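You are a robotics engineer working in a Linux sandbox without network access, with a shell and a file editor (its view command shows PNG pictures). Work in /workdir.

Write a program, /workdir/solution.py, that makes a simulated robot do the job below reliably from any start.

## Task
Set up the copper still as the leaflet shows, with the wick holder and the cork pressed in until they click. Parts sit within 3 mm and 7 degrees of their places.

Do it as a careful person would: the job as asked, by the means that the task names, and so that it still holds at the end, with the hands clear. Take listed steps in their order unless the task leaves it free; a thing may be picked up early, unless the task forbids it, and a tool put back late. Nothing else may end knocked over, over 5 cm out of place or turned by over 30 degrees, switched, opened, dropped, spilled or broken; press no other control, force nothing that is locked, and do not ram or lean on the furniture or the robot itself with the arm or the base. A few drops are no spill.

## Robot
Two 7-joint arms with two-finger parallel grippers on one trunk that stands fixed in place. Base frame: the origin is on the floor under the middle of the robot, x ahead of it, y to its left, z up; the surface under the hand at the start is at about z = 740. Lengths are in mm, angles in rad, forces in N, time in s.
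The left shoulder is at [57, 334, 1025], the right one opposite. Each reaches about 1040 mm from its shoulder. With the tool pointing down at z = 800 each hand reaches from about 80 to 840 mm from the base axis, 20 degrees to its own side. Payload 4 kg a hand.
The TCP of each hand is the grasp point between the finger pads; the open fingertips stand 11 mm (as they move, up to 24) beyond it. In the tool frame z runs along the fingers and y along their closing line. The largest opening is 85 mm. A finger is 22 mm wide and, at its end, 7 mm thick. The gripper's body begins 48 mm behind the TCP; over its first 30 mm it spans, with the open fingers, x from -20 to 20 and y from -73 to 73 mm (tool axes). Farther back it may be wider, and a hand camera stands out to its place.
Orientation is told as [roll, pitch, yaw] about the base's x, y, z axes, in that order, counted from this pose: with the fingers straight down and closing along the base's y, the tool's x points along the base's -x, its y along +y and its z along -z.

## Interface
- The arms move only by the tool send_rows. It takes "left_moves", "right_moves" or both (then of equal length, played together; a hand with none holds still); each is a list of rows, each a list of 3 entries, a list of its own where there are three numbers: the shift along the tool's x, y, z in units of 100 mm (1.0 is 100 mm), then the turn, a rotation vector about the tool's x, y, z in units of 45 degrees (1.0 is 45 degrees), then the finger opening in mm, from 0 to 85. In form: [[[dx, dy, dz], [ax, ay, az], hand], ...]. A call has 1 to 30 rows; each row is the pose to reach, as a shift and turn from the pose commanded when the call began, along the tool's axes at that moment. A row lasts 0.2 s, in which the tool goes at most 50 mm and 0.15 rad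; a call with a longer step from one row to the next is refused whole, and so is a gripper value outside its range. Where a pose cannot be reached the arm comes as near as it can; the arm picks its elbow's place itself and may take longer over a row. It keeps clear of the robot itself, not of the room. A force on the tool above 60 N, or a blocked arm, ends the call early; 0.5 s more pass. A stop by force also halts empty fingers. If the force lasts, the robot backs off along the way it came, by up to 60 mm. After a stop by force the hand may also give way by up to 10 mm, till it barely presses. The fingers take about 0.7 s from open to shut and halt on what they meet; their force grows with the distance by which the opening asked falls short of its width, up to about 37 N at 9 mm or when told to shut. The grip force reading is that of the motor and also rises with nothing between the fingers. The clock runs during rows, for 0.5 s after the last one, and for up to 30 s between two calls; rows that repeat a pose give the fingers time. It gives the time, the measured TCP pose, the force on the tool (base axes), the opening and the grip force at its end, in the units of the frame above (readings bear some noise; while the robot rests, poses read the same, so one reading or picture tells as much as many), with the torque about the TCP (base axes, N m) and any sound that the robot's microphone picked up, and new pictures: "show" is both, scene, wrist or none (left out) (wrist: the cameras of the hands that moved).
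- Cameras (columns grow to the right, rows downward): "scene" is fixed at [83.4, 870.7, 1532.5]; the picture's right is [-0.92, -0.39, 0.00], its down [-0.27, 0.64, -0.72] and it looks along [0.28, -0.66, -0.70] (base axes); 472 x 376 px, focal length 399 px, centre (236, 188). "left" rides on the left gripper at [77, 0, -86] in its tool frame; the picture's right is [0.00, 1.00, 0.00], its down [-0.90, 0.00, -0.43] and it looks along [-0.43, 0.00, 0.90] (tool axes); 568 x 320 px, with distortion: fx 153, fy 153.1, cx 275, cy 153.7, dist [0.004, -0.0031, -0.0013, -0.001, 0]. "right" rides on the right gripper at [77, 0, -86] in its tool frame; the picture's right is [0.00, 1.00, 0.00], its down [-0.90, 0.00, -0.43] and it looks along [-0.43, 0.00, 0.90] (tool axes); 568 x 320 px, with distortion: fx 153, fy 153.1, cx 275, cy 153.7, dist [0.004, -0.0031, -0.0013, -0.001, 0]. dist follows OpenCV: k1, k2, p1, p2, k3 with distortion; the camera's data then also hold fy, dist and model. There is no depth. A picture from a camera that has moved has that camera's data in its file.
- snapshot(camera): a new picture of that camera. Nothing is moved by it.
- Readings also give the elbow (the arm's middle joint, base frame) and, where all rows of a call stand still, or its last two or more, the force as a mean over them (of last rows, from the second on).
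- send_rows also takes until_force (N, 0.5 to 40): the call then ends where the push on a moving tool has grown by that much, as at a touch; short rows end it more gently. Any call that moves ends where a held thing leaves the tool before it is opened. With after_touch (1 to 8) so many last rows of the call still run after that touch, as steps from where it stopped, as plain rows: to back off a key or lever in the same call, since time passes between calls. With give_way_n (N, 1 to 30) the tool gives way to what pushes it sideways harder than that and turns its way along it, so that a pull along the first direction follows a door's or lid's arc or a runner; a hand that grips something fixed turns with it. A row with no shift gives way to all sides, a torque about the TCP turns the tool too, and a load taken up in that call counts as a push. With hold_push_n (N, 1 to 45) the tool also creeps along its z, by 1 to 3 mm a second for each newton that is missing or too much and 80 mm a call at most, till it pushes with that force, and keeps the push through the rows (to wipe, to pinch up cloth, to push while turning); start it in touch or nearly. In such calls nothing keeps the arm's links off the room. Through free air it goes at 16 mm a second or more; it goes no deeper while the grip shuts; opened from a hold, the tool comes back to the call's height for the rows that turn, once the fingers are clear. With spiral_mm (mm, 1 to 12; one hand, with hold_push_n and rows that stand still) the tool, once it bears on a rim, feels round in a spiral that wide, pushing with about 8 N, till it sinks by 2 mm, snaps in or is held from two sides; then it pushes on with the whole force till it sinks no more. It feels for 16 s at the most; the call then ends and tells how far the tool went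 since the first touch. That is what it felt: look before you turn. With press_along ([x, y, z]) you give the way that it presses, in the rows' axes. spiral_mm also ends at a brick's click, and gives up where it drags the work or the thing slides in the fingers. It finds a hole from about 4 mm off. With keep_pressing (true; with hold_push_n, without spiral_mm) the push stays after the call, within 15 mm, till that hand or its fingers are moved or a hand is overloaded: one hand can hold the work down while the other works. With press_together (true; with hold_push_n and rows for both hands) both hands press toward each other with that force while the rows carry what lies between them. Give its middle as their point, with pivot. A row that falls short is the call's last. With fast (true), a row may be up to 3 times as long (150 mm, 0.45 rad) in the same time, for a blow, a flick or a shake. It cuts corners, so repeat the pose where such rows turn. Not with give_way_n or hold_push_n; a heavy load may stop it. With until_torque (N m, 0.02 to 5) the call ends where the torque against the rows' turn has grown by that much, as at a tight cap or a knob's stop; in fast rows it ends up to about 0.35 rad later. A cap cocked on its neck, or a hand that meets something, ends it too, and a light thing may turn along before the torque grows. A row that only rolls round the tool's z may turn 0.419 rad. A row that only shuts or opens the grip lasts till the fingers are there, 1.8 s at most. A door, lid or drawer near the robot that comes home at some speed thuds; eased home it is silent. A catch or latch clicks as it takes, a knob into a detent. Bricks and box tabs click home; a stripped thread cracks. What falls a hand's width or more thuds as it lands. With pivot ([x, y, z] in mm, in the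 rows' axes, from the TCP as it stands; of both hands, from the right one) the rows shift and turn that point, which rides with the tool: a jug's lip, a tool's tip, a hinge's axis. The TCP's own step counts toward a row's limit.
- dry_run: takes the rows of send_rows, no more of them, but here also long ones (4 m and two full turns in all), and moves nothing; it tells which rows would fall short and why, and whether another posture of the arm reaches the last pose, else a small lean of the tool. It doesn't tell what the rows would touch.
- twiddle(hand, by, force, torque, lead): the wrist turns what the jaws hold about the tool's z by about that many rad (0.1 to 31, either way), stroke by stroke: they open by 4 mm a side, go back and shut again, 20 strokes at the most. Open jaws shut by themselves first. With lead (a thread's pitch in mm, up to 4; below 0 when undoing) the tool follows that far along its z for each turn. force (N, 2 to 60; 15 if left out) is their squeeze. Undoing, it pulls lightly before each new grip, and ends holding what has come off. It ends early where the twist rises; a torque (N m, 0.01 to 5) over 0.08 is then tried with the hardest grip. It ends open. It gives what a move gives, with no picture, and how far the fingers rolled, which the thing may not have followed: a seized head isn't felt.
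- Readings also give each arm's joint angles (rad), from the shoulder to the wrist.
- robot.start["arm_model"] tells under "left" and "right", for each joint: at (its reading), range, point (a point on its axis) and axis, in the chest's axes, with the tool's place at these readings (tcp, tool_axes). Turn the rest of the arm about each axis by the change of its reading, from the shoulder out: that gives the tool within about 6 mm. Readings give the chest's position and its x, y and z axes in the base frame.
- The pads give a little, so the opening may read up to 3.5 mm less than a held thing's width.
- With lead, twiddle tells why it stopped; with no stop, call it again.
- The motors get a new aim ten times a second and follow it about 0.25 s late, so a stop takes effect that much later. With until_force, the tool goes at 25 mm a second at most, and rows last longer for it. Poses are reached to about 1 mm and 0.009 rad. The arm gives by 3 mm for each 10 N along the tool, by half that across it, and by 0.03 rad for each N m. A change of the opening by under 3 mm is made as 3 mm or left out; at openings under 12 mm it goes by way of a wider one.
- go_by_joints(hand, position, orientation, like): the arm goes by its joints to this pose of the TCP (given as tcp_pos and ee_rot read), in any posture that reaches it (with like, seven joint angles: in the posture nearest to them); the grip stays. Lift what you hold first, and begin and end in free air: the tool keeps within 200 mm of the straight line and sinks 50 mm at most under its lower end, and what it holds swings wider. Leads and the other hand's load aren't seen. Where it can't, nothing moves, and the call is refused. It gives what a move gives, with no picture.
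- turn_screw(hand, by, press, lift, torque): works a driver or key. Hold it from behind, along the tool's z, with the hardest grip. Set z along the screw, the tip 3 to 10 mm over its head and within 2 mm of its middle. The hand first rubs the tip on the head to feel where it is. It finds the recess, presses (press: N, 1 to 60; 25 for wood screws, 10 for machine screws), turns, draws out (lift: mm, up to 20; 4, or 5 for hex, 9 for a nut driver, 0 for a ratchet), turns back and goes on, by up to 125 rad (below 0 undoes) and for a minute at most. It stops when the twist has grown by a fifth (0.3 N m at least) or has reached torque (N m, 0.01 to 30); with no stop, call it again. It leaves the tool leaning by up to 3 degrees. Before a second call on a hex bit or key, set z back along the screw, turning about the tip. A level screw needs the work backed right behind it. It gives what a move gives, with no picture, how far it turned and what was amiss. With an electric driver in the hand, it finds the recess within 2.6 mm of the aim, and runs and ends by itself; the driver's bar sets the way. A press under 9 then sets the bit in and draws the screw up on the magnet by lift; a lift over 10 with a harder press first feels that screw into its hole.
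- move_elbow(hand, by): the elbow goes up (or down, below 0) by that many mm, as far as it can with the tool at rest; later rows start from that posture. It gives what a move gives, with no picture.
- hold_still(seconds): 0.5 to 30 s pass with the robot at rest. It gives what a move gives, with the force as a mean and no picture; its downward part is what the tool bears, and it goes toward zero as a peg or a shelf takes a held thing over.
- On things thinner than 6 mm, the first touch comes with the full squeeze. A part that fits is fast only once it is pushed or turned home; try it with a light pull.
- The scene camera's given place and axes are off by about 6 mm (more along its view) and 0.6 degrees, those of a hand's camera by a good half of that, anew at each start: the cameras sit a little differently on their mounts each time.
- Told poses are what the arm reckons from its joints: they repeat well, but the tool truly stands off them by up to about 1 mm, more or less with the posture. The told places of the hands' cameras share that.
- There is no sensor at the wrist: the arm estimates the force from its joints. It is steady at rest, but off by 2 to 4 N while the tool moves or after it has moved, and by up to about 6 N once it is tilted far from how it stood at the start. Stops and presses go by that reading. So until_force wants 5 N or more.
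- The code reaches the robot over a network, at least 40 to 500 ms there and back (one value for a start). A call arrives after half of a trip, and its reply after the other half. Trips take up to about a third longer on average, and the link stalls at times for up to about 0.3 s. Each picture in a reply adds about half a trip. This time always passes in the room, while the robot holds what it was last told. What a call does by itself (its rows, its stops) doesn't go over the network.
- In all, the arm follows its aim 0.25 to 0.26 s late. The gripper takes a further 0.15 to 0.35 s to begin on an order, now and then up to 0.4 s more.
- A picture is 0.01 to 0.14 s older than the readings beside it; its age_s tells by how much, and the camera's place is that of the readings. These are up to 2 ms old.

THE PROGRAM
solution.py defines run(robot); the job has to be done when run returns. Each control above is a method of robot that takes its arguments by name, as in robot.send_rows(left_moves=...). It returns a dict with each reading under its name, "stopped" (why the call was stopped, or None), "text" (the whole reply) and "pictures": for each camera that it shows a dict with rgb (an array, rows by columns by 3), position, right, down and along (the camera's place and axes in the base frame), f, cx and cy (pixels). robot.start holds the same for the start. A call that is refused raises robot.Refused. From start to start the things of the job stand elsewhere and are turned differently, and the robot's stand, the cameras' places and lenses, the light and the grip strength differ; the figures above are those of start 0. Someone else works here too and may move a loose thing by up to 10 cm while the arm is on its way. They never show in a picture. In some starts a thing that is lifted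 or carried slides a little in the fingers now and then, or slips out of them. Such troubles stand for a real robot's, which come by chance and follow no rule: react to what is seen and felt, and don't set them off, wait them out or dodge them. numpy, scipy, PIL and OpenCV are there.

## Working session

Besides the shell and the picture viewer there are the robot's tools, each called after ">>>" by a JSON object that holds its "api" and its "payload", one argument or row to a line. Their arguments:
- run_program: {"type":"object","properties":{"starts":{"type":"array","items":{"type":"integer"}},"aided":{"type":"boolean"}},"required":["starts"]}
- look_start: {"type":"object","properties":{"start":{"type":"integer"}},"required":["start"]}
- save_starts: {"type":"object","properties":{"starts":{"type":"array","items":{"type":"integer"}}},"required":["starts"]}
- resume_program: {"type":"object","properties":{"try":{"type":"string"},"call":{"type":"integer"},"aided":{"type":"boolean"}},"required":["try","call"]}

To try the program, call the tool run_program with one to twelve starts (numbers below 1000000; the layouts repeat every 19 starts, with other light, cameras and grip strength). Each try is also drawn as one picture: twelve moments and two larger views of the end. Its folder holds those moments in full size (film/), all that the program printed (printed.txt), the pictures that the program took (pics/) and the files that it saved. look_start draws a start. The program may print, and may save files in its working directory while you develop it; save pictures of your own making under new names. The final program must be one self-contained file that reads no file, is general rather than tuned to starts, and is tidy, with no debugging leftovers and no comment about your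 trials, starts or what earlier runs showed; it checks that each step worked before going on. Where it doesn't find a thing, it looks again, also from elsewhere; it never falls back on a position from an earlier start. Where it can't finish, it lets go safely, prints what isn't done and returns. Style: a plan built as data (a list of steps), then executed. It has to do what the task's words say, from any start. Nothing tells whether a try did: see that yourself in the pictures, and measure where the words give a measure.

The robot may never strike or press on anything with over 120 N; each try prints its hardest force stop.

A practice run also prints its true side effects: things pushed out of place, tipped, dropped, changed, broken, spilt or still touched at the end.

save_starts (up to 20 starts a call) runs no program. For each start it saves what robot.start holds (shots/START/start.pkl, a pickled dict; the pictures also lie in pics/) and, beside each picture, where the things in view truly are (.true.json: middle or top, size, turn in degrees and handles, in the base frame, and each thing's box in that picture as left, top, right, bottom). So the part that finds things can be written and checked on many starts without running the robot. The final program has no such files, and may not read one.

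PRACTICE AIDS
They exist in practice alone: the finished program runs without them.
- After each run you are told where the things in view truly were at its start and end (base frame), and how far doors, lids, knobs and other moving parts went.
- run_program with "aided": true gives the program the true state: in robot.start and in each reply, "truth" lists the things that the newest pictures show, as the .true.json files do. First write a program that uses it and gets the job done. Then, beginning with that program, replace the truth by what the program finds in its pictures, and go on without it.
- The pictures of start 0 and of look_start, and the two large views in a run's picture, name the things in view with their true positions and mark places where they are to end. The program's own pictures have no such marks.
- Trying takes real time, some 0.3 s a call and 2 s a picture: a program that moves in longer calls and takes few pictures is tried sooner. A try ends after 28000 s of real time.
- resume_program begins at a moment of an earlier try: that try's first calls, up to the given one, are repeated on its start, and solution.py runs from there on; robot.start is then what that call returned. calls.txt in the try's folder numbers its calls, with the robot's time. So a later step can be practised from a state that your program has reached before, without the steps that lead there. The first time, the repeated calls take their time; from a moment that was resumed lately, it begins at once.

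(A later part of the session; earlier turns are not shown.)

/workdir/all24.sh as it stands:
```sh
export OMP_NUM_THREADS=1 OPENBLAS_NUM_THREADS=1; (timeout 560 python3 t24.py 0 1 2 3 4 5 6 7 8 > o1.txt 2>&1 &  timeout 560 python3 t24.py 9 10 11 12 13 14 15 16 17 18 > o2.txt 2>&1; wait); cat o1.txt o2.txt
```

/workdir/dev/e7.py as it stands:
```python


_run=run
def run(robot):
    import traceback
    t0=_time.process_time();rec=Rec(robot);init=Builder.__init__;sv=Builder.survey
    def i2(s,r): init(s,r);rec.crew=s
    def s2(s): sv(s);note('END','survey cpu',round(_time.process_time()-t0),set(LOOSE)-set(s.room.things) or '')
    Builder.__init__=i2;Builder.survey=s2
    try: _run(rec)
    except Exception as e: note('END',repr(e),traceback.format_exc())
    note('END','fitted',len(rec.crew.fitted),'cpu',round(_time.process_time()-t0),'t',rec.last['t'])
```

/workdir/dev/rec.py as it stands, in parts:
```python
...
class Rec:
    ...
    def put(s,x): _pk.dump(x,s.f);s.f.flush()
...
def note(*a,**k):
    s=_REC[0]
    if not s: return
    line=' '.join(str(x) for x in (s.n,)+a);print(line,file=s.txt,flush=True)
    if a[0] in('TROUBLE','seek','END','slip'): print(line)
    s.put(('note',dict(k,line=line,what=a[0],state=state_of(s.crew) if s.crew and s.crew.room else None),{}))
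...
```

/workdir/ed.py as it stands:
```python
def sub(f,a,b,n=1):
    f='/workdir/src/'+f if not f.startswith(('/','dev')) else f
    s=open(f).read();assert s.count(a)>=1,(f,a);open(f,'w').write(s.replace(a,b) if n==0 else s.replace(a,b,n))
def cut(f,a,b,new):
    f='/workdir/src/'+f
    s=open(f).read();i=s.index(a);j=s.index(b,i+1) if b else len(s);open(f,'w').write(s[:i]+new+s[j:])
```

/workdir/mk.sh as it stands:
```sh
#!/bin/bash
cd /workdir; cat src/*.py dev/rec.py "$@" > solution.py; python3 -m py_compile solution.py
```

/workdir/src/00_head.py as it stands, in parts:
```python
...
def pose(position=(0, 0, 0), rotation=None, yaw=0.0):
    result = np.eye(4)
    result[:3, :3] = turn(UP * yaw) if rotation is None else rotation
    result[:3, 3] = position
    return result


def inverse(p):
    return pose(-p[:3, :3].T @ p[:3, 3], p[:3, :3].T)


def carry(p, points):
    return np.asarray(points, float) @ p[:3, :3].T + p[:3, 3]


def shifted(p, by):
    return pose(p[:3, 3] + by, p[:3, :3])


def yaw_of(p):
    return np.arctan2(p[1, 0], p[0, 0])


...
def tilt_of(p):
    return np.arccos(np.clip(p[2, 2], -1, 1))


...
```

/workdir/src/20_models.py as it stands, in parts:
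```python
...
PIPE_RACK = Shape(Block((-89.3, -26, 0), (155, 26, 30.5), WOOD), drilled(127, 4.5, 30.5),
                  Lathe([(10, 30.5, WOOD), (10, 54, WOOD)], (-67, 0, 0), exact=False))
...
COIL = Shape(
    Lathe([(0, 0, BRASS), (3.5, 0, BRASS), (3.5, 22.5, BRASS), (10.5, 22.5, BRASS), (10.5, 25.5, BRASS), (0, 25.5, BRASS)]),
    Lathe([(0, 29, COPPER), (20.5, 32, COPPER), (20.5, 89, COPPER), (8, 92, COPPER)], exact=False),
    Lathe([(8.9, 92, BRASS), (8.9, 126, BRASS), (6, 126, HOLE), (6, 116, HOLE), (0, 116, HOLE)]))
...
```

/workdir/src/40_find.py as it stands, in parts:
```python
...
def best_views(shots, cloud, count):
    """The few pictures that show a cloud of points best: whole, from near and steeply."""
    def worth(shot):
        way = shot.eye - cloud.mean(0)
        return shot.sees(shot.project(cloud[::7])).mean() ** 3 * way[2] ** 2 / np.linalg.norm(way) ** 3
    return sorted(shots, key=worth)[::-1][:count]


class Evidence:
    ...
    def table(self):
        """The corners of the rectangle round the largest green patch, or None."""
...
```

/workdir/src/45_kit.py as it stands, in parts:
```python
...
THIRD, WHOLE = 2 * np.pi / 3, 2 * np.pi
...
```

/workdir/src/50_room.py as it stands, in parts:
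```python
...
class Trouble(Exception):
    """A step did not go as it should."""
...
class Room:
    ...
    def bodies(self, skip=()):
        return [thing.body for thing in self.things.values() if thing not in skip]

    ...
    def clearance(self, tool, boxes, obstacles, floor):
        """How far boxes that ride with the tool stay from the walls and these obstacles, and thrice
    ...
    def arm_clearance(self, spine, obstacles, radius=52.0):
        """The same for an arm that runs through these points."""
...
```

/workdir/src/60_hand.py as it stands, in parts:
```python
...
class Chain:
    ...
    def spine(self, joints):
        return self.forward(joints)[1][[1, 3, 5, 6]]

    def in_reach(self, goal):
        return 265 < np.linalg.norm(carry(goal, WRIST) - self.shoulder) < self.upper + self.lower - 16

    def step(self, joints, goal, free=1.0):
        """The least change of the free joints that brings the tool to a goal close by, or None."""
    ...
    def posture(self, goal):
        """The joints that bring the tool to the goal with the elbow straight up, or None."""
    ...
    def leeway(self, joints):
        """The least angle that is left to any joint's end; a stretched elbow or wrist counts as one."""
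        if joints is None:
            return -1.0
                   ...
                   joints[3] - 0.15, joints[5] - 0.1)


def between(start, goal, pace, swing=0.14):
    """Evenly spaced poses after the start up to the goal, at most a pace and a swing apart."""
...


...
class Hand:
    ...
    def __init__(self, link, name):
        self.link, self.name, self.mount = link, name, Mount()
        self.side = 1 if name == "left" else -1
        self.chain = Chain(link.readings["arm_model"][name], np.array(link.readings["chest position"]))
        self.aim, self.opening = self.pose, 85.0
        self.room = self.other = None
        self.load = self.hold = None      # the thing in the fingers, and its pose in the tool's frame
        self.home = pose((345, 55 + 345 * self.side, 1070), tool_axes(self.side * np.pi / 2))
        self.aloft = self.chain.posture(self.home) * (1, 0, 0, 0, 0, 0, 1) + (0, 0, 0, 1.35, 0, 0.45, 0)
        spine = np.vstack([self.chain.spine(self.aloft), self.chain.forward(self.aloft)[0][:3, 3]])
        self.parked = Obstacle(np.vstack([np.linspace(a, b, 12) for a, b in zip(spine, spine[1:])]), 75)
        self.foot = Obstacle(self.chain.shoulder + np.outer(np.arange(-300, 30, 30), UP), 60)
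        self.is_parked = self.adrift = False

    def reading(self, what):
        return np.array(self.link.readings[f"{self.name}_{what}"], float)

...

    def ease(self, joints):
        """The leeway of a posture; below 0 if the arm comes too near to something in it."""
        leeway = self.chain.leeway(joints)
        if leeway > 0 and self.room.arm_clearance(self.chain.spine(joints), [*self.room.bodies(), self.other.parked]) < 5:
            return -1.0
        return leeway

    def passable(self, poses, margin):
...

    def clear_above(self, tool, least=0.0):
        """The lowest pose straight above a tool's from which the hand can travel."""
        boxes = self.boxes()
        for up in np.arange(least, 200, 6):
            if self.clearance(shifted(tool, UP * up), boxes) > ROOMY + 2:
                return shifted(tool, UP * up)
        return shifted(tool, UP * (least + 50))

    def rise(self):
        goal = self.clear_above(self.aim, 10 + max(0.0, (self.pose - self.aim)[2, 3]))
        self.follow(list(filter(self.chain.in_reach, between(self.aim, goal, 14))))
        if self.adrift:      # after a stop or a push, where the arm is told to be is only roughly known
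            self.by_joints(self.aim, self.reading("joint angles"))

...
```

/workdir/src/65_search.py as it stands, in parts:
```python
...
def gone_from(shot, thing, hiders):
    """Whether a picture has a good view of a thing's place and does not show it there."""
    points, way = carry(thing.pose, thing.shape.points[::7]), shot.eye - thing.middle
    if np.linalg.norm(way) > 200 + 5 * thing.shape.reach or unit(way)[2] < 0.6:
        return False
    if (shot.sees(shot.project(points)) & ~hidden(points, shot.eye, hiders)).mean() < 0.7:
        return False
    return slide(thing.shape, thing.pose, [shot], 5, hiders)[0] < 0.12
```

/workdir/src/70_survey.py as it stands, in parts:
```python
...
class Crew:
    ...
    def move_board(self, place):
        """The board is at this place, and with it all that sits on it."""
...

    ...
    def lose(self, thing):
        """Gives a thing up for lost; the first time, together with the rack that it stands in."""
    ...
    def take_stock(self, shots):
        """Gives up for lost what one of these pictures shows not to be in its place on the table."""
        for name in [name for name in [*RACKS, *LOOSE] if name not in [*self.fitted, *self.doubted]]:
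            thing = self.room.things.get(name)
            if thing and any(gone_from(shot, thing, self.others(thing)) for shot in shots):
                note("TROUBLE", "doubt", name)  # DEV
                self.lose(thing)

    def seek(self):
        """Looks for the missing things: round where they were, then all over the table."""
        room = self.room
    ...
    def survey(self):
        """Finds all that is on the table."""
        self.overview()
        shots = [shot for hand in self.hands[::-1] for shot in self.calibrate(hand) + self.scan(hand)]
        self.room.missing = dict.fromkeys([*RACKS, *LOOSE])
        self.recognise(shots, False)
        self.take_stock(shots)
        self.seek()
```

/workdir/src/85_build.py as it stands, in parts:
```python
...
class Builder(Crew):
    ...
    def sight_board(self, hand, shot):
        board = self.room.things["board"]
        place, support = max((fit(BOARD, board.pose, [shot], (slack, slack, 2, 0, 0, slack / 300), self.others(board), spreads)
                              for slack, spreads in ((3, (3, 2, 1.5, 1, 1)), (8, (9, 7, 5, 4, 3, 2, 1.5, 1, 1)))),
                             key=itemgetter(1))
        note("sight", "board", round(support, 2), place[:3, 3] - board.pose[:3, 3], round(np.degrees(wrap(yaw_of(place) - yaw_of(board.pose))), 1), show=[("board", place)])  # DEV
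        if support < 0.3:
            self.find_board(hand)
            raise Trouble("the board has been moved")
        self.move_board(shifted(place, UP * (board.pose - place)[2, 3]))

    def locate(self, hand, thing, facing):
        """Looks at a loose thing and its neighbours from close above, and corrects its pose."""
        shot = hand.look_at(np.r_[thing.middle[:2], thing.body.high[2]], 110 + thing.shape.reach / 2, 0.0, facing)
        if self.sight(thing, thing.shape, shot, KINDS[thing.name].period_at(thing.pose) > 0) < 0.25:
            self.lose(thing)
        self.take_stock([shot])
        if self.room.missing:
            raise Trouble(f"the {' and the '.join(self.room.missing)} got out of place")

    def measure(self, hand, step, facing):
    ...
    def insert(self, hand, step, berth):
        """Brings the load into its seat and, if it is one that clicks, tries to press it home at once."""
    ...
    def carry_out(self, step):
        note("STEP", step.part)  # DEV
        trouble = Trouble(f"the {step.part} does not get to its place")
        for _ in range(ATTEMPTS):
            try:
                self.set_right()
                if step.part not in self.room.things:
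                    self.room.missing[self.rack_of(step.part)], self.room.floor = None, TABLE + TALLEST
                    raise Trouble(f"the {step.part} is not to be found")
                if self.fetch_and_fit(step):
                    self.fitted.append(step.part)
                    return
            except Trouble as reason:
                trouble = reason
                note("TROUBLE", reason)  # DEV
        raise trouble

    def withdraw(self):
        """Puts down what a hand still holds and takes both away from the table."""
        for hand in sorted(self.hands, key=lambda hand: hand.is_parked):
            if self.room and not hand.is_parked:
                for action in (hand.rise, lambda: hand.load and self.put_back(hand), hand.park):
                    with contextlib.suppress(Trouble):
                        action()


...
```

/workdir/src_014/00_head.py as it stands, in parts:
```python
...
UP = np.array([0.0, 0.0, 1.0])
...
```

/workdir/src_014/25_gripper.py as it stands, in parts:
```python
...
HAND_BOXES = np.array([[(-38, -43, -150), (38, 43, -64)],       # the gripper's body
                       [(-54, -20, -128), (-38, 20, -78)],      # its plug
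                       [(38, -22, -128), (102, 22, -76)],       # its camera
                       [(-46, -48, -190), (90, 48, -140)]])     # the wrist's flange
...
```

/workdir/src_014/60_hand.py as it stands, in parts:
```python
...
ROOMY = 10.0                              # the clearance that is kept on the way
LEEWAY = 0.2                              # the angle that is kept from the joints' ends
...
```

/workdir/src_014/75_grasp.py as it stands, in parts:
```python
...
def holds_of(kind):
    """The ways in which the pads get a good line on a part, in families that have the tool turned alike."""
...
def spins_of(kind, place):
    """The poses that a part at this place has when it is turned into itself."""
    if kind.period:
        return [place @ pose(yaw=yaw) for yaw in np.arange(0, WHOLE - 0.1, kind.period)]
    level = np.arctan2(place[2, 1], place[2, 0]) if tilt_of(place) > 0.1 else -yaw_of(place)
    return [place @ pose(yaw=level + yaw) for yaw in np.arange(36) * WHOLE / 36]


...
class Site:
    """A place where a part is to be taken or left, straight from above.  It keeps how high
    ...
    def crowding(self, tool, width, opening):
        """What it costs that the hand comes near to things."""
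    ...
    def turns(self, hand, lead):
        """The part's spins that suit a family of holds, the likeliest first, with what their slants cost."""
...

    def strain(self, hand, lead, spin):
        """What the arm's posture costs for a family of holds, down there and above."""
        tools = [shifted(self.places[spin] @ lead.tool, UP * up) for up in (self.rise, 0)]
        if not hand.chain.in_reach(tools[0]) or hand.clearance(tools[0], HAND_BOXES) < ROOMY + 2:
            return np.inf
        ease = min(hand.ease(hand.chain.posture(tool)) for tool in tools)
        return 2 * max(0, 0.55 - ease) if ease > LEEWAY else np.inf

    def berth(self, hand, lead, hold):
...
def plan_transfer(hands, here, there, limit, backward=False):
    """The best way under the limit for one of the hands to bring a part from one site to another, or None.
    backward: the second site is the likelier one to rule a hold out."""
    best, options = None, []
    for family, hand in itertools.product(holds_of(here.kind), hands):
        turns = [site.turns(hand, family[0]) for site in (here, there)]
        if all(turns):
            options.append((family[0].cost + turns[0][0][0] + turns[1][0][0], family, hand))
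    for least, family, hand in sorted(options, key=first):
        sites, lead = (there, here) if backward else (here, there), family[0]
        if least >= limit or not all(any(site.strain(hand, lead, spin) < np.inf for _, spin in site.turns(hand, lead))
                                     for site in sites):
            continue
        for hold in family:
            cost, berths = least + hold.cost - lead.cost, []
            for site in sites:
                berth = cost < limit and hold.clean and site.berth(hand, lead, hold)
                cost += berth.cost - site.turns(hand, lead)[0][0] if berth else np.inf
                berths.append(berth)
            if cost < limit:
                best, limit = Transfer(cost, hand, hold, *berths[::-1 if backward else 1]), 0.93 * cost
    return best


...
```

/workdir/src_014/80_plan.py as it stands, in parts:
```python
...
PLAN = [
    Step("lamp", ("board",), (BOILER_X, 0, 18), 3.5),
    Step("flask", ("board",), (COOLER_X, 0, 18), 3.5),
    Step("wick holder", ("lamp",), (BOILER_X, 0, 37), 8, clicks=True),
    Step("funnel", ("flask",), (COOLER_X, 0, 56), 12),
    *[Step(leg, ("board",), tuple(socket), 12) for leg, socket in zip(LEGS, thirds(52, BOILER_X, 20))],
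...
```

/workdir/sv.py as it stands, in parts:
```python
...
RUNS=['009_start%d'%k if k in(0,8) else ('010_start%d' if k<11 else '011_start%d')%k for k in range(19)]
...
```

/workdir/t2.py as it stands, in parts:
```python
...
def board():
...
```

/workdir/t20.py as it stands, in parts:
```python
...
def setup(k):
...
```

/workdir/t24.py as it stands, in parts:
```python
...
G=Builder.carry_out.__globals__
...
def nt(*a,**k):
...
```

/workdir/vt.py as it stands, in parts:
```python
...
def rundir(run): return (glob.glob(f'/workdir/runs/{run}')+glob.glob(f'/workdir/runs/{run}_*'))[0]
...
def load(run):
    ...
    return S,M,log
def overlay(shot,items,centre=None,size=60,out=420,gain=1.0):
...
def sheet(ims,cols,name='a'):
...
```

```bash
cd /workdir && cat > t26.py <<'E'
# why do routes fail
exec(open('t24.py').read().split("for k in map")[0])
import collections
def why(self,poses,margin):
    boxes, joints = self.boxes(), self.reading("joint angles")
    if not all(map(self.chain.in_reach, poses[2:])): return 'reach'
    fine = [p for a, b in zip([self.aim, *poses], poses) for p in between(a, b, 2 * ROOMY)]
    ends = [(end, min(margin, self.clearance(end, boxes) - 1)) for end in (self.aim, poses[-1])]
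    for i,p in enumerate(fine):
        needs = [least + np.linalg.norm((p - end)[:2, 3]) / 8 + 15 * np.linalg.norm((p - end)[:3, :3]) for end, least in ends]
        if self.clearance(p, boxes) < min(ROOMY,*needs):
            obs={**{k:t.body for k,t in self.room.things.items()},'parked':self.other.parked,'ofoot':self.other.foot,'foot':self.foot}
            d={k:self.room.clearance(p,boxes,[o],0) for k,o in obs.items()};k=min(d,key=d.get)
            if self.room.clearance(p,boxes,[],self.room.floor)<=d[k]: k='wall/floor'
            return k+str(4*i//len(fine))
    least = min(LEEWAY / 2, self.ease(joints) - 0.02)
    for i,p in enumerate(poses):
        joints = self.chain.step(joints, p)
        if joints is None: return 'ik'
        if self.ease(joints) < least:
            if self.chain.leeway(joints)>=least: return 'arm%d'%(4*i//len(poses))
            L=self.chain.limits;m=np.minimum(joints-L[:,0],L[:,1]-joints);m[3]=min(m[3],joints[3]-.15);m[5]=min(m[5],joints[5]-.1)
            return 'j%d_%d'%(m.argmin()+1,4*i//len(poses))
    return 'ok'
C=collections.Counter();last=[None]
def passable(self,poses,m):
    w=why(self,poses,m);C[w]+=1;last[0]=(self,poses[-1])
    if w=='ok': C.clear()
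    return w=='ok'
G['Hand'].passable=passable
def nt2(*a,**k):
    if a[0]=='STEP': nt.s=a[1]
    if a[0]=='plan' and nt.s in('coil','pipe'): print(nt.s,*a)
    if a[0]=='TROUBLE':
        h,g=last[0];print(*a,dict(C));print('    ',h.name,'from',h.aim[:3,3].round(),h.aim[:3,2],h.reading('joint angles'),'\n     to',g[:3,3].round(),g[:3,2],h.chain.posture(g),h.clearance(h.aim,h.boxes()),h.clearance(g,h.boxes()));raise KeyError
G['note']=nt2
exec("for k in map"+open('t24.py').read().split("for k in map")[1])
E
python3 t26.py 13 15
```

```text
coil plan  right [0.93 0.29 0.82] tilts [33. 57.] w 17.8 32.8 32.8
pipe plan  right [0.67 0.53 0.45] tilts [29. 29.] w 10 25 25
TROUBLE the right arm finds no free way {}
     right from [ 773. -147.  904.] [ 0.05  0.48 -0.88] [-0.01  1.16 -0.27  0.49 -0.25  1.41  1.4 ] 
     to [ 773. -147.  860.] [ 0.05  0.48 -0.88] [ 0.05  1.17  0.    0.58 -0.51  1.34  1.52] 13.955246 -32.30576016342195
   pipe FAILED [array([ 650.,  477., 1444.]), array([ 773., -147.,  904.])]
13 400 calls 647 sim s 27 cpu
coil plan relay right [0.74 0.73 0.02] tilts [22. 10.] w 42 57 57
coil plan  left [0.93 0.29 0.82] tilts [33. 57.] w 17.8 32.8 32.8
TROUBLE the left arm finds no free way {'arm3': 125, 'arm2': 6, 'reach': 62, 'j6_1': 2, 'j6_2': 2, 'parked1': 28, 'parked0': 16, 'ofoot1': 2, 'coil2': 2, 'can1': 2, 'wall/floor2': 2, 'coil0': 2, 'coil3': 1, 'can0': 2}
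     left from [ 361. -327.  826.] [ 0.15 -0.   -0.99] [ 1.26  1.21  0.29  0.51 -0.14  1.38 -1.14] 
     to [ 357. -327.  815.] [ 0.54 -0.   -0.84] [ 1.37  1.14  0.    0.85  0.63  1.12 -1.64] 25.511135 15.775295
   coil FAILED [array([ 361., -327.,  826.]), array([ 662., -247., 1444.])]
15 273 calls 418 sim s 22 cpu
```

```bash
cd /workdir && cat > /tmp/p4.py <<'E'
import sys; sys.path.insert(0,'/workdir')
from ed import *
sub('65_search.py','hiders)[0] < 0.12','hiders)[0] < 0.05')
cut('60_hand.py','    def clear_above','    def rise','''    def clear_above(self, tool, least=0.0):
        """The lowest pose straight above a tool's from which the hand can travel, or else the roomiest in reach."""
        boxes, tried = self.boxes(), []
        for above in (shifted(tool, UP * up) for up in np.arange(least, 200, 5)):
            if tried and (tried[-1][0] > ROOMY + 2 or self.chain.leeway(self.chain.posture(above)) < LEEWAY / 2):
                break
            tried.append((self.clearance(above, boxes), above))
        return max(tried, key=first)[1]

''')
sub('60_hand.py','''    def ease(self, joints):
        """The leeway of a posture; below 0 if the arm comes too near to something in it."""
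        leeway = self.chain.leeway(joints)
        if leeway > 0 and self.room.arm_clearance(self.chain.spine(joints), [*self.room.bodies(), self.other.parked]) < 5:
            return -1.0
        return leeway
''','''    def ease(self, joints, margin=5.0):
        """The leeway of a posture; below 0 if the arm comes within the margin of something in it."""
        leeway, obstacles = self.chain.leeway(joints), [*self.room.bodies(), self.other.parked]
        if leeway > 0 and self.room.arm_clearance(self.chain.spine(joints), obstacles) < margin:
            return -1.0
        return leeway
''')
sub('75_grasp.py','''        ease = min(hand.ease(hand.chain.posture(tool)) for tool in tools)
        return 2 * max(0, 0.55 - ease) if ease > LEEWAY else np.inf
''','''        postures = [hand.chain.posture(tool) for tool in tools]
        for margin, cost in ((25, 0.0), (8, 2.5)):
            ease = min(hand.ease(joints, margin) for joints in postures)
            if ease > 0:
                return cost + 2 * max(0, 0.55 - ease) if ease > LEEWAY else np.inf
        return np.inf
''')
sub('70_survey.py','''        """Gives up for lost what one of these pictures shows not to be in its place on the table."""''','''        """Gives up for lost what one of these pictures shows not to be in its place on the table."""''')
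sub('70_survey.py','''                note("TROUBLE", "doubt", name)  # DEV
                self.lose(thing)
''','''                self.lose(thing)
        if self.room.missing:
            raise Trouble(f"the {' and the '.join(self.room.missing)} got out of place")
''')
sub('70_survey.py','''        self.take_stock(shots)
        self.seek()''','''        with contextlib.suppress(Trouble):
            self.take_stock(shots)
        self.seek()''')
sub('85_build.py','''        if self.room.missing:
            raise Trouble(f"the {' and the '.join(self.room.missing)} got out of place")
''','')
sub('85_build.py','''        self.move_board(shifted(place, UP * (board.pose - place)[2, 3]))
''','''        self.move_board(shifted(place, UP * (board.pose - place)[2, 3]))
        self.take_stock([shot])
''')
E
python3 /tmp/p4.py; python3 t24.py 13 15; cat > t39.py <<'E'
from t20 import *
from sv import RUNS
S,M,log=load(RUNS[16]);f,c=setup(16);co=c.room.things['coil'];fx=pickle.load(open(rundir(RUNS[16])+'/room2.pkl','rb'))[0]
for a in M: M[a].fix=fx[a]
B=best_views(S,co.body.points.astype(float),3)
sheet([overlay(s,[(COIL,co.pose),(PIPE_RACK,c.room.things['pipe rack'].pose)],co.middle,230,560) for s in B[:2]],2)
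R=c.room.things['pipe rack'].pose
print(co.pose,'\n',inverse(R)@co.pose,R[:3,3],{k:carry(inverse(R),t.middle).round() for k,t in c.room.things.items() if np.linalg.norm(t.middle-co.middle)<200})
E
python3 t39.py
```

```text
13 443 calls 724 sim s 27 cpu
15 445 calls 722 sim s 28 cpu
[[  -0.     -1.     -0.01  740.37]
 [   0.     -0.01    1.   -330.02]
 [  -1.      0.      0.    760.5 ]
 [   0.      0.      0.      1.  ]] 
 [[ -0.     0.02  -1.   132.03]
 [ -0.    -1.    -0.02  58.73]
 [ -1.     0.     0.    20.5 ]
 [  0.     0.     0.     1.  ]] [ 683.01 -197.39  740.  ] {'pipe rack': array([33.,  0., 27.]), 'pipe': array([-1.,  0., 50.]), 'flask': array([ 83., -88.,  25.]), 'can': array([216., -25.,  47.]), 'coil': array([69., 57., 20.])}
```

View /workdir/v/a.png

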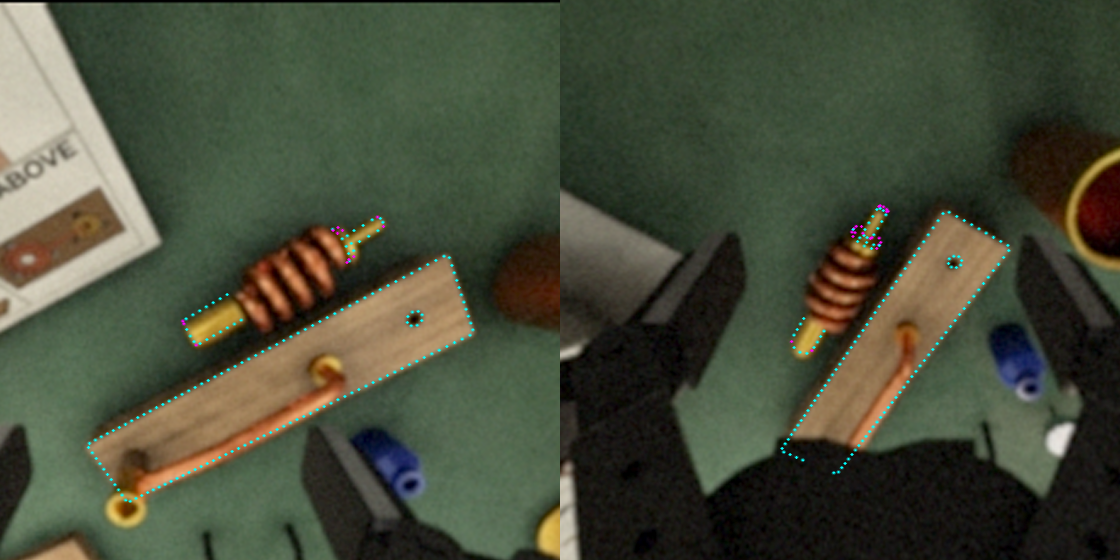

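```bash
cd /workdir && cat > t40.py <<'E'
from t20 import *
f,c=setup(16)
for st in PLAN:
    if st.part=='coil': break
    c.room.things[st.part].put(c.room.things['board'].pose@pose(st.seat))
th=c.room.things['coil'];A=Site(c.room,th,th.pose);h=c.hands[1]
print(c.room.walls,c.room.things['leaflet'].pose[:3,3],np.degrees(yaw_of(c.room.things['leaflet'].pose)))
for fam in holds_of(A.kind):
    lead=fam[0]
    for cost,spin in A.turns(h,lead)[:2]:
        T=A.places[spin]@lead.tool
        if np.pi-tilt_of(T)>.8: continue
        up=shifted(T,UP*50);q=h.chain.posture(T)
        cr=min(A.crowding(A.places[spin]@x.tool,x.width,x.width+e) for x in fam if x.clean for e in(6,10))
        print(lead.width,T[:3,2],T[:3,0].round(1),'reach',h.chain.in_reach(up),'clr',round(h.clearance(up,HAND_BOXES)),'lee %.2f %.2f'%(h.chain.leeway(q),h.chain.leeway(h.chain.posture(up))),'ease %.2f'%h.ease(q),'crowd',cr)
E
python3 t40.py
```

```text
[(array([-0.03, -1.  ]), np.float64(510.9325858555919)), (array([ 1.  , -0.03]), np.float64(1025.812230213212))] [802.4    0.03 750.  ] -2.502966352139208
17.8 [-0.01  0.63 -0.78] [-0.   0.8  0.6] reach True clr 30 lee 0.58 0.57 ease 0.58 crowd inf
17.8 [-0.14  0.63 -0.77] [0.1 0.8 0.6] reach False clr 30 lee -1.00 -1.00 ease -1.00 crowd inf
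17.8 [-0.    0.42 -0.91] [-0.   0.9  0.4] reach True clr 30 lee 0.63 0.60 ease 0.63 crowd inf
17.8 [-0.16  0.41 -0.9 ] [0.1 0.9 0.4] reach False clr 30 lee -1.00 -1.00 ease -1.00 crowd 0.3
17.8 [-0.    0.18 -0.98] [-0.   1.   0.2] reach True clr 30 lee 0.61 0.56 ease 0.61 crowd inf
17.8 [-0.17  0.18 -0.97] [0.  1.  0.2] reach False clr 30 lee -1.00 -1.00 ease -1.00 crowd 0.3
17.8 [ 0.   -0.07 -1.  ] [-0.   1.  -0.1] reach True clr 30 lee 0.52 0.47 ease 0.52 crowd inf
17.8 [ 0.17 -0.07 -0.98] [ 0.   1.  -0.1] reach True clr 30 lee 0.80 0.86 ease 0.80 crowd inf
17.8 [ 0.   -0.32 -0.95] [-0.   0.9 -0.3] reach True clr 30 lee 0.35 0.30 ease 0.35 crowd inf
17.8 [ 0.17 -0.31 -0.93] [ 0.   0.9 -0.3] reach True clr 30 lee 0.76 0.73 ease 0.76 crowd inf
17.8 [ 0.01 -0.54 -0.84] [-0.   0.8 -0.5] reach False clr 27 lee -1.00 -1.00 ease -1.00 crowd inf
17.8 [ 0.15 -0.54 -0.83] [ 0.1  0.8 -0.5] reach True clr 20 lee 0.55 0.53 ease 0.55 crowd inf
17.8 [ 0.01 -0.54 -0.84] [ 0.  -0.8  0.5] reach False clr 30 lee -1.00 -1.00 ease -1.00 crowd inf
17.8 [-0.14 -0.54 -0.83] [ 0.1 -0.8  0.5] reach False clr 30 lee -1.00 -1.00 ease -1.00 crowd inf
17.8 [ 0.   -0.32 -0.95] [ 0.  -0.9  0.3] reach True clr 30 lee 0.35 0.30 ease 0.35 crowd inf
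17.8 [-0.16 -0.32 -0.93] [ 0.1 -0.9  0.3] reach False clr 30 lee -1.00 -1.00 ease -1.00 crowd inf
17.8 [ 0.   -0.07 -1.  ] [ 0.  -1.   0.1] reach True clr 30 lee 0.52 0.47 ease 0.52 crowd inf
17.8 [-0.17 -0.07 -0.98] [ 0.  -1.   0.1] reach False clr 30 lee -1.00 -1.00 ease -1.00 crowd 4.0
17.8 [-0.    0.18 -0.98] [ 0.  -1.  -0.2] reach True clr 30 lee 0.61 0.56 ease 0.61 crowd inf
17.8 [ 0.17  0.18 -0.97] [ 0.  -1.  -0.2] reach True clr 30 lee 0.73 0.83 ease 0.73 crowd inf
17.8 [-0.    0.42 -0.91] [ 0.  -0.9 -0.4] reach True clr 30 lee 0.63 0.60 ease 0.63 crowd inf
17.8 [ 0.15  0.42 -0.9 ] [ 0.1 -0.9 -0.4] reach True clr 30 lee 0.81 0.88 ease 0.81 crowd inf
17.8 [-0.01  0.63 -0.78] [ 0.  -0.8 -0.6] reach True clr 30 lee 0.58 0.57 ease 0.58 crowd inf
17.8 [ 0.13  0.63 -0.77] [ 0.1 -0.8 -0.6] reach True clr 30 lee 0.87 0.86 ease 0.87 crowd inf
42 [-0.01  0.63 -0.78] [-0.   0.8  0.6] reach True clr 30 lee 0.52 0.52 ease -1.00 crowd inf
42 [-0.14  0.63 -0.77] [0.1 0.8 0.6] reach False clr 30 lee -1.00 -1.00 ease -1.00 crowd inf
42 [-0.    0.42 -0.91] [-0.   0.9  0.4] reach True clr 30 lee 0.61 0.58 ease 0.61 crowd inf
42 [-0.16  0.41 -0.9 ] [0.1 0.9 0.4] reach False clr 30 lee -1.00 -1.00 ease -1.00 crowd inf
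42 [-0.    0.18 -0.98] [-0.   1.   0.2] reach True clr 30 lee 0.62 0.58 ease 0.62 crowd inf
42 [-0.17  0.18 -0.97] [0.  1.  0.2] reach False clr 30 lee -1.00 -1.00 ease -1.00 crowd inf
42 [ 0.   -0.07 -1.  ] [-0.   1.  -0.1] reach True clr 30 lee 0.57 0.53 ease 0.57 crowd inf
42 [ 0.17 -0.07 -0.98] [ 0.   1.  -0.1] reach True clr 30 lee 0.77 0.86 ease 0.77 crowd inf
42 [ 0.   -0.32 -0.95] [-0.   0.9 -0.3] reach True clr 30 lee 0.46 0.42 ease 0.46 crowd inf
42 [ 0.17 -0.31 -0.93] [ 0.   0.9 -0.3] reach True clr 30 lee 0.83 0.81 ease 0.83 crowd inf
42 [ 0.01 -0.54 -0.84] [-0.   0.8 -0.5] reach False clr 22 lee -1.00 -1.00 ease -1.00 crowd inf
42 [ 0.15 -0.54 -0.83] [ 0.1  0.8 -0.5] reach True clr 20 lee 0.66 0.65 ease 0.66 crowd inf
42 [ 0.01 -0.54 -0.84] [ 0.  -0.8  0.5] reach False clr 30 lee -1.00 -1.00 ease -1.00 crowd inf
42 [-0.14 -0.54 -0.83] [ 0.1 -0.8  0.5] reach False clr 30 lee -1.00 -1.00 ease -1.00 crowd inf
42 [ 0.   -0.32 -0.95] [ 0.  -0.9  0.3] reach True clr 30 lee 0.46 0.42 ease 0.46 crowd inf
42 [-0.16 -0.32 -0.93] [ 0.1 -0.9  0.3] reach False clr 30 lee -1.00 -1.00 ease -1.00 crowd inf
42 [ 0.   -0.07 -1.  ] [ 0.  -1.   0.1] reach True clr 30 lee 0.57 0.53 ease 0.57 crowd inf
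42 [-0.17 -0.07 -0.98] [ 0.  -1.   0.1] reach False clr 30 lee -1.00 -1.00 ease -1.00 crowd inf
42 [-0.    0.18 -0.98] [ 0.  -1.  -0.2] reach True clr 30 lee 0.62 0.58 ease 0.62 crowd inf
42 [ 0.17  0.18 -0.97] [ 0.  -1.  -0.2] reach True clr 30 lee 0.74 0.83 ease 0.74 crowd inf
42 [-0.    0.42 -0.91] [ 0.  -0.9 -0.4] reach True clr 30 lee 0.61 0.58 ease 0.61 crowd inf
42 [ 0.15  0.42 -0.9 ] [ 0.1 -0.9 -0.4] reach True clr 30 lee 0.84 0.91 ease 0.84 crowd inf
42 [-0.01  0.63 -0.78] [ 0.  -0.8 -0.6] reach True clr 30 lee 0.52 0.52 ease -1.00 crowd inf
42 [ 0.13  0.63 -0.77] [ 0.1 -0.8 -0.6] reach True clr 30 lee 0.82 0.82 ease -1.00 crowd inf
```

```bash
cd /workdir && cat > /tmp/p5.py <<'E'
import sys; sys.path.insert(0,'/workdir')
from ed import *
sub('75_grasp.py','''    level = np.arctan2(place[2, 1], place[2, 0]) if tilt_of(place) > 0.1 else -yaw_of(place)
    return [place @ pose(yaw=level + yaw) for yaw in np.arange(36) * WHOLE / 36]''','''    level, count = (np.arctan2(place[2, 1], place[2, 0]), 96) if tilt_of(place) > 0.1 else (-yaw_of(place), 36)
    return [place @ pose(yaw=level + yaw) for yaw in np.arange(count) * WHOLE / count]''')
sub('75_grasp.py','''    for family, hand in itertools.product(holds_of(here.kind), hands):
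        turns = [site.turns(hand, family[0]) for site in (here, there)]
        if all(turns):
            options.append((family[0].cost + turns[0][0][0] + turns[1][0][0], family, hand))''','''    for number, (family, hand) in enumerate(itertools.product(holds_of(here.kind), hands)):
        turns = [site.turns(hand, family[0]) for site in (here, there)]
        if all(turns):
            whim = hand.failures // 2 * (1 + np.sin(1e3 * family[0].cost * hand.failures))      # after failures, try otherwise
            options.append((family[0].cost + turns[0][0][0] + turns[1][0][0] + whim, family, hand))''')
sub('75_grasp.py','for number, (family, hand) in enumerate(itertools.product(holds_of(here.kind), hands)):','for family, hand in itertools.product(holds_of(here.kind), hands):')
sub('60_hand.py','''        self.is_parked = self.adrift = False
''','''        self.is_parked = self.adrift = False
        self.failures = 0      # at the present step
''')
sub('85_build.py','''        trouble = Trouble(f"the {step.part} does not get to its place")
''','''        trouble = Trouble(f"the {step.part} does not get to its place")
        for hand in self.hands:
            hand.failures = 0
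''')
sub('85_build.py','''                trouble = reason
''','''                trouble = reason
                for hand in self.hands:
                    hand.failures += not hand.is_parked
''')
E
python3 /tmp/p5.py; bash all24.sh
```

```text
0 436 calls 705 sim s 31 cpu
1 451 calls 692 sim s 32 cpu
2 427 calls 648 sim s 22 cpu
3 446 calls 691 sim s 25 cpu
4 440 calls 696 sim s 29 cpu
5 412 calls 649 sim s 22 cpu
6 429 calls 644 sim s 20 cpu
7 432 calls 639 sim s 26 cpu
8 446 calls 697 sim s 28 cpu
9 413 calls 642 sim s 21 cpu
10 441 calls 703 sim s 36 cpu
11 422 calls 639 sim s 23 cpu
12 430 calls 673 sim s 25 cpu
13 442 calls 721 sim s 23 cpu
14 423 calls 673 sim s 28 cpu
15 461 calls 746 sim s 29 cpu
16 439 calls 673 sim s 21 cpu
17 460 calls 711 sim s 35 cpu
18 436 calls 666 sim s 31 cpu
```

```bash
cd /workdir && ./mk.sh dev/e7.py && wc -l solution.py && python3 -m pyflakes solution.py 2>&1 | head
```

```text
2206 solution.py
python3.13: No module named pyflakes
```

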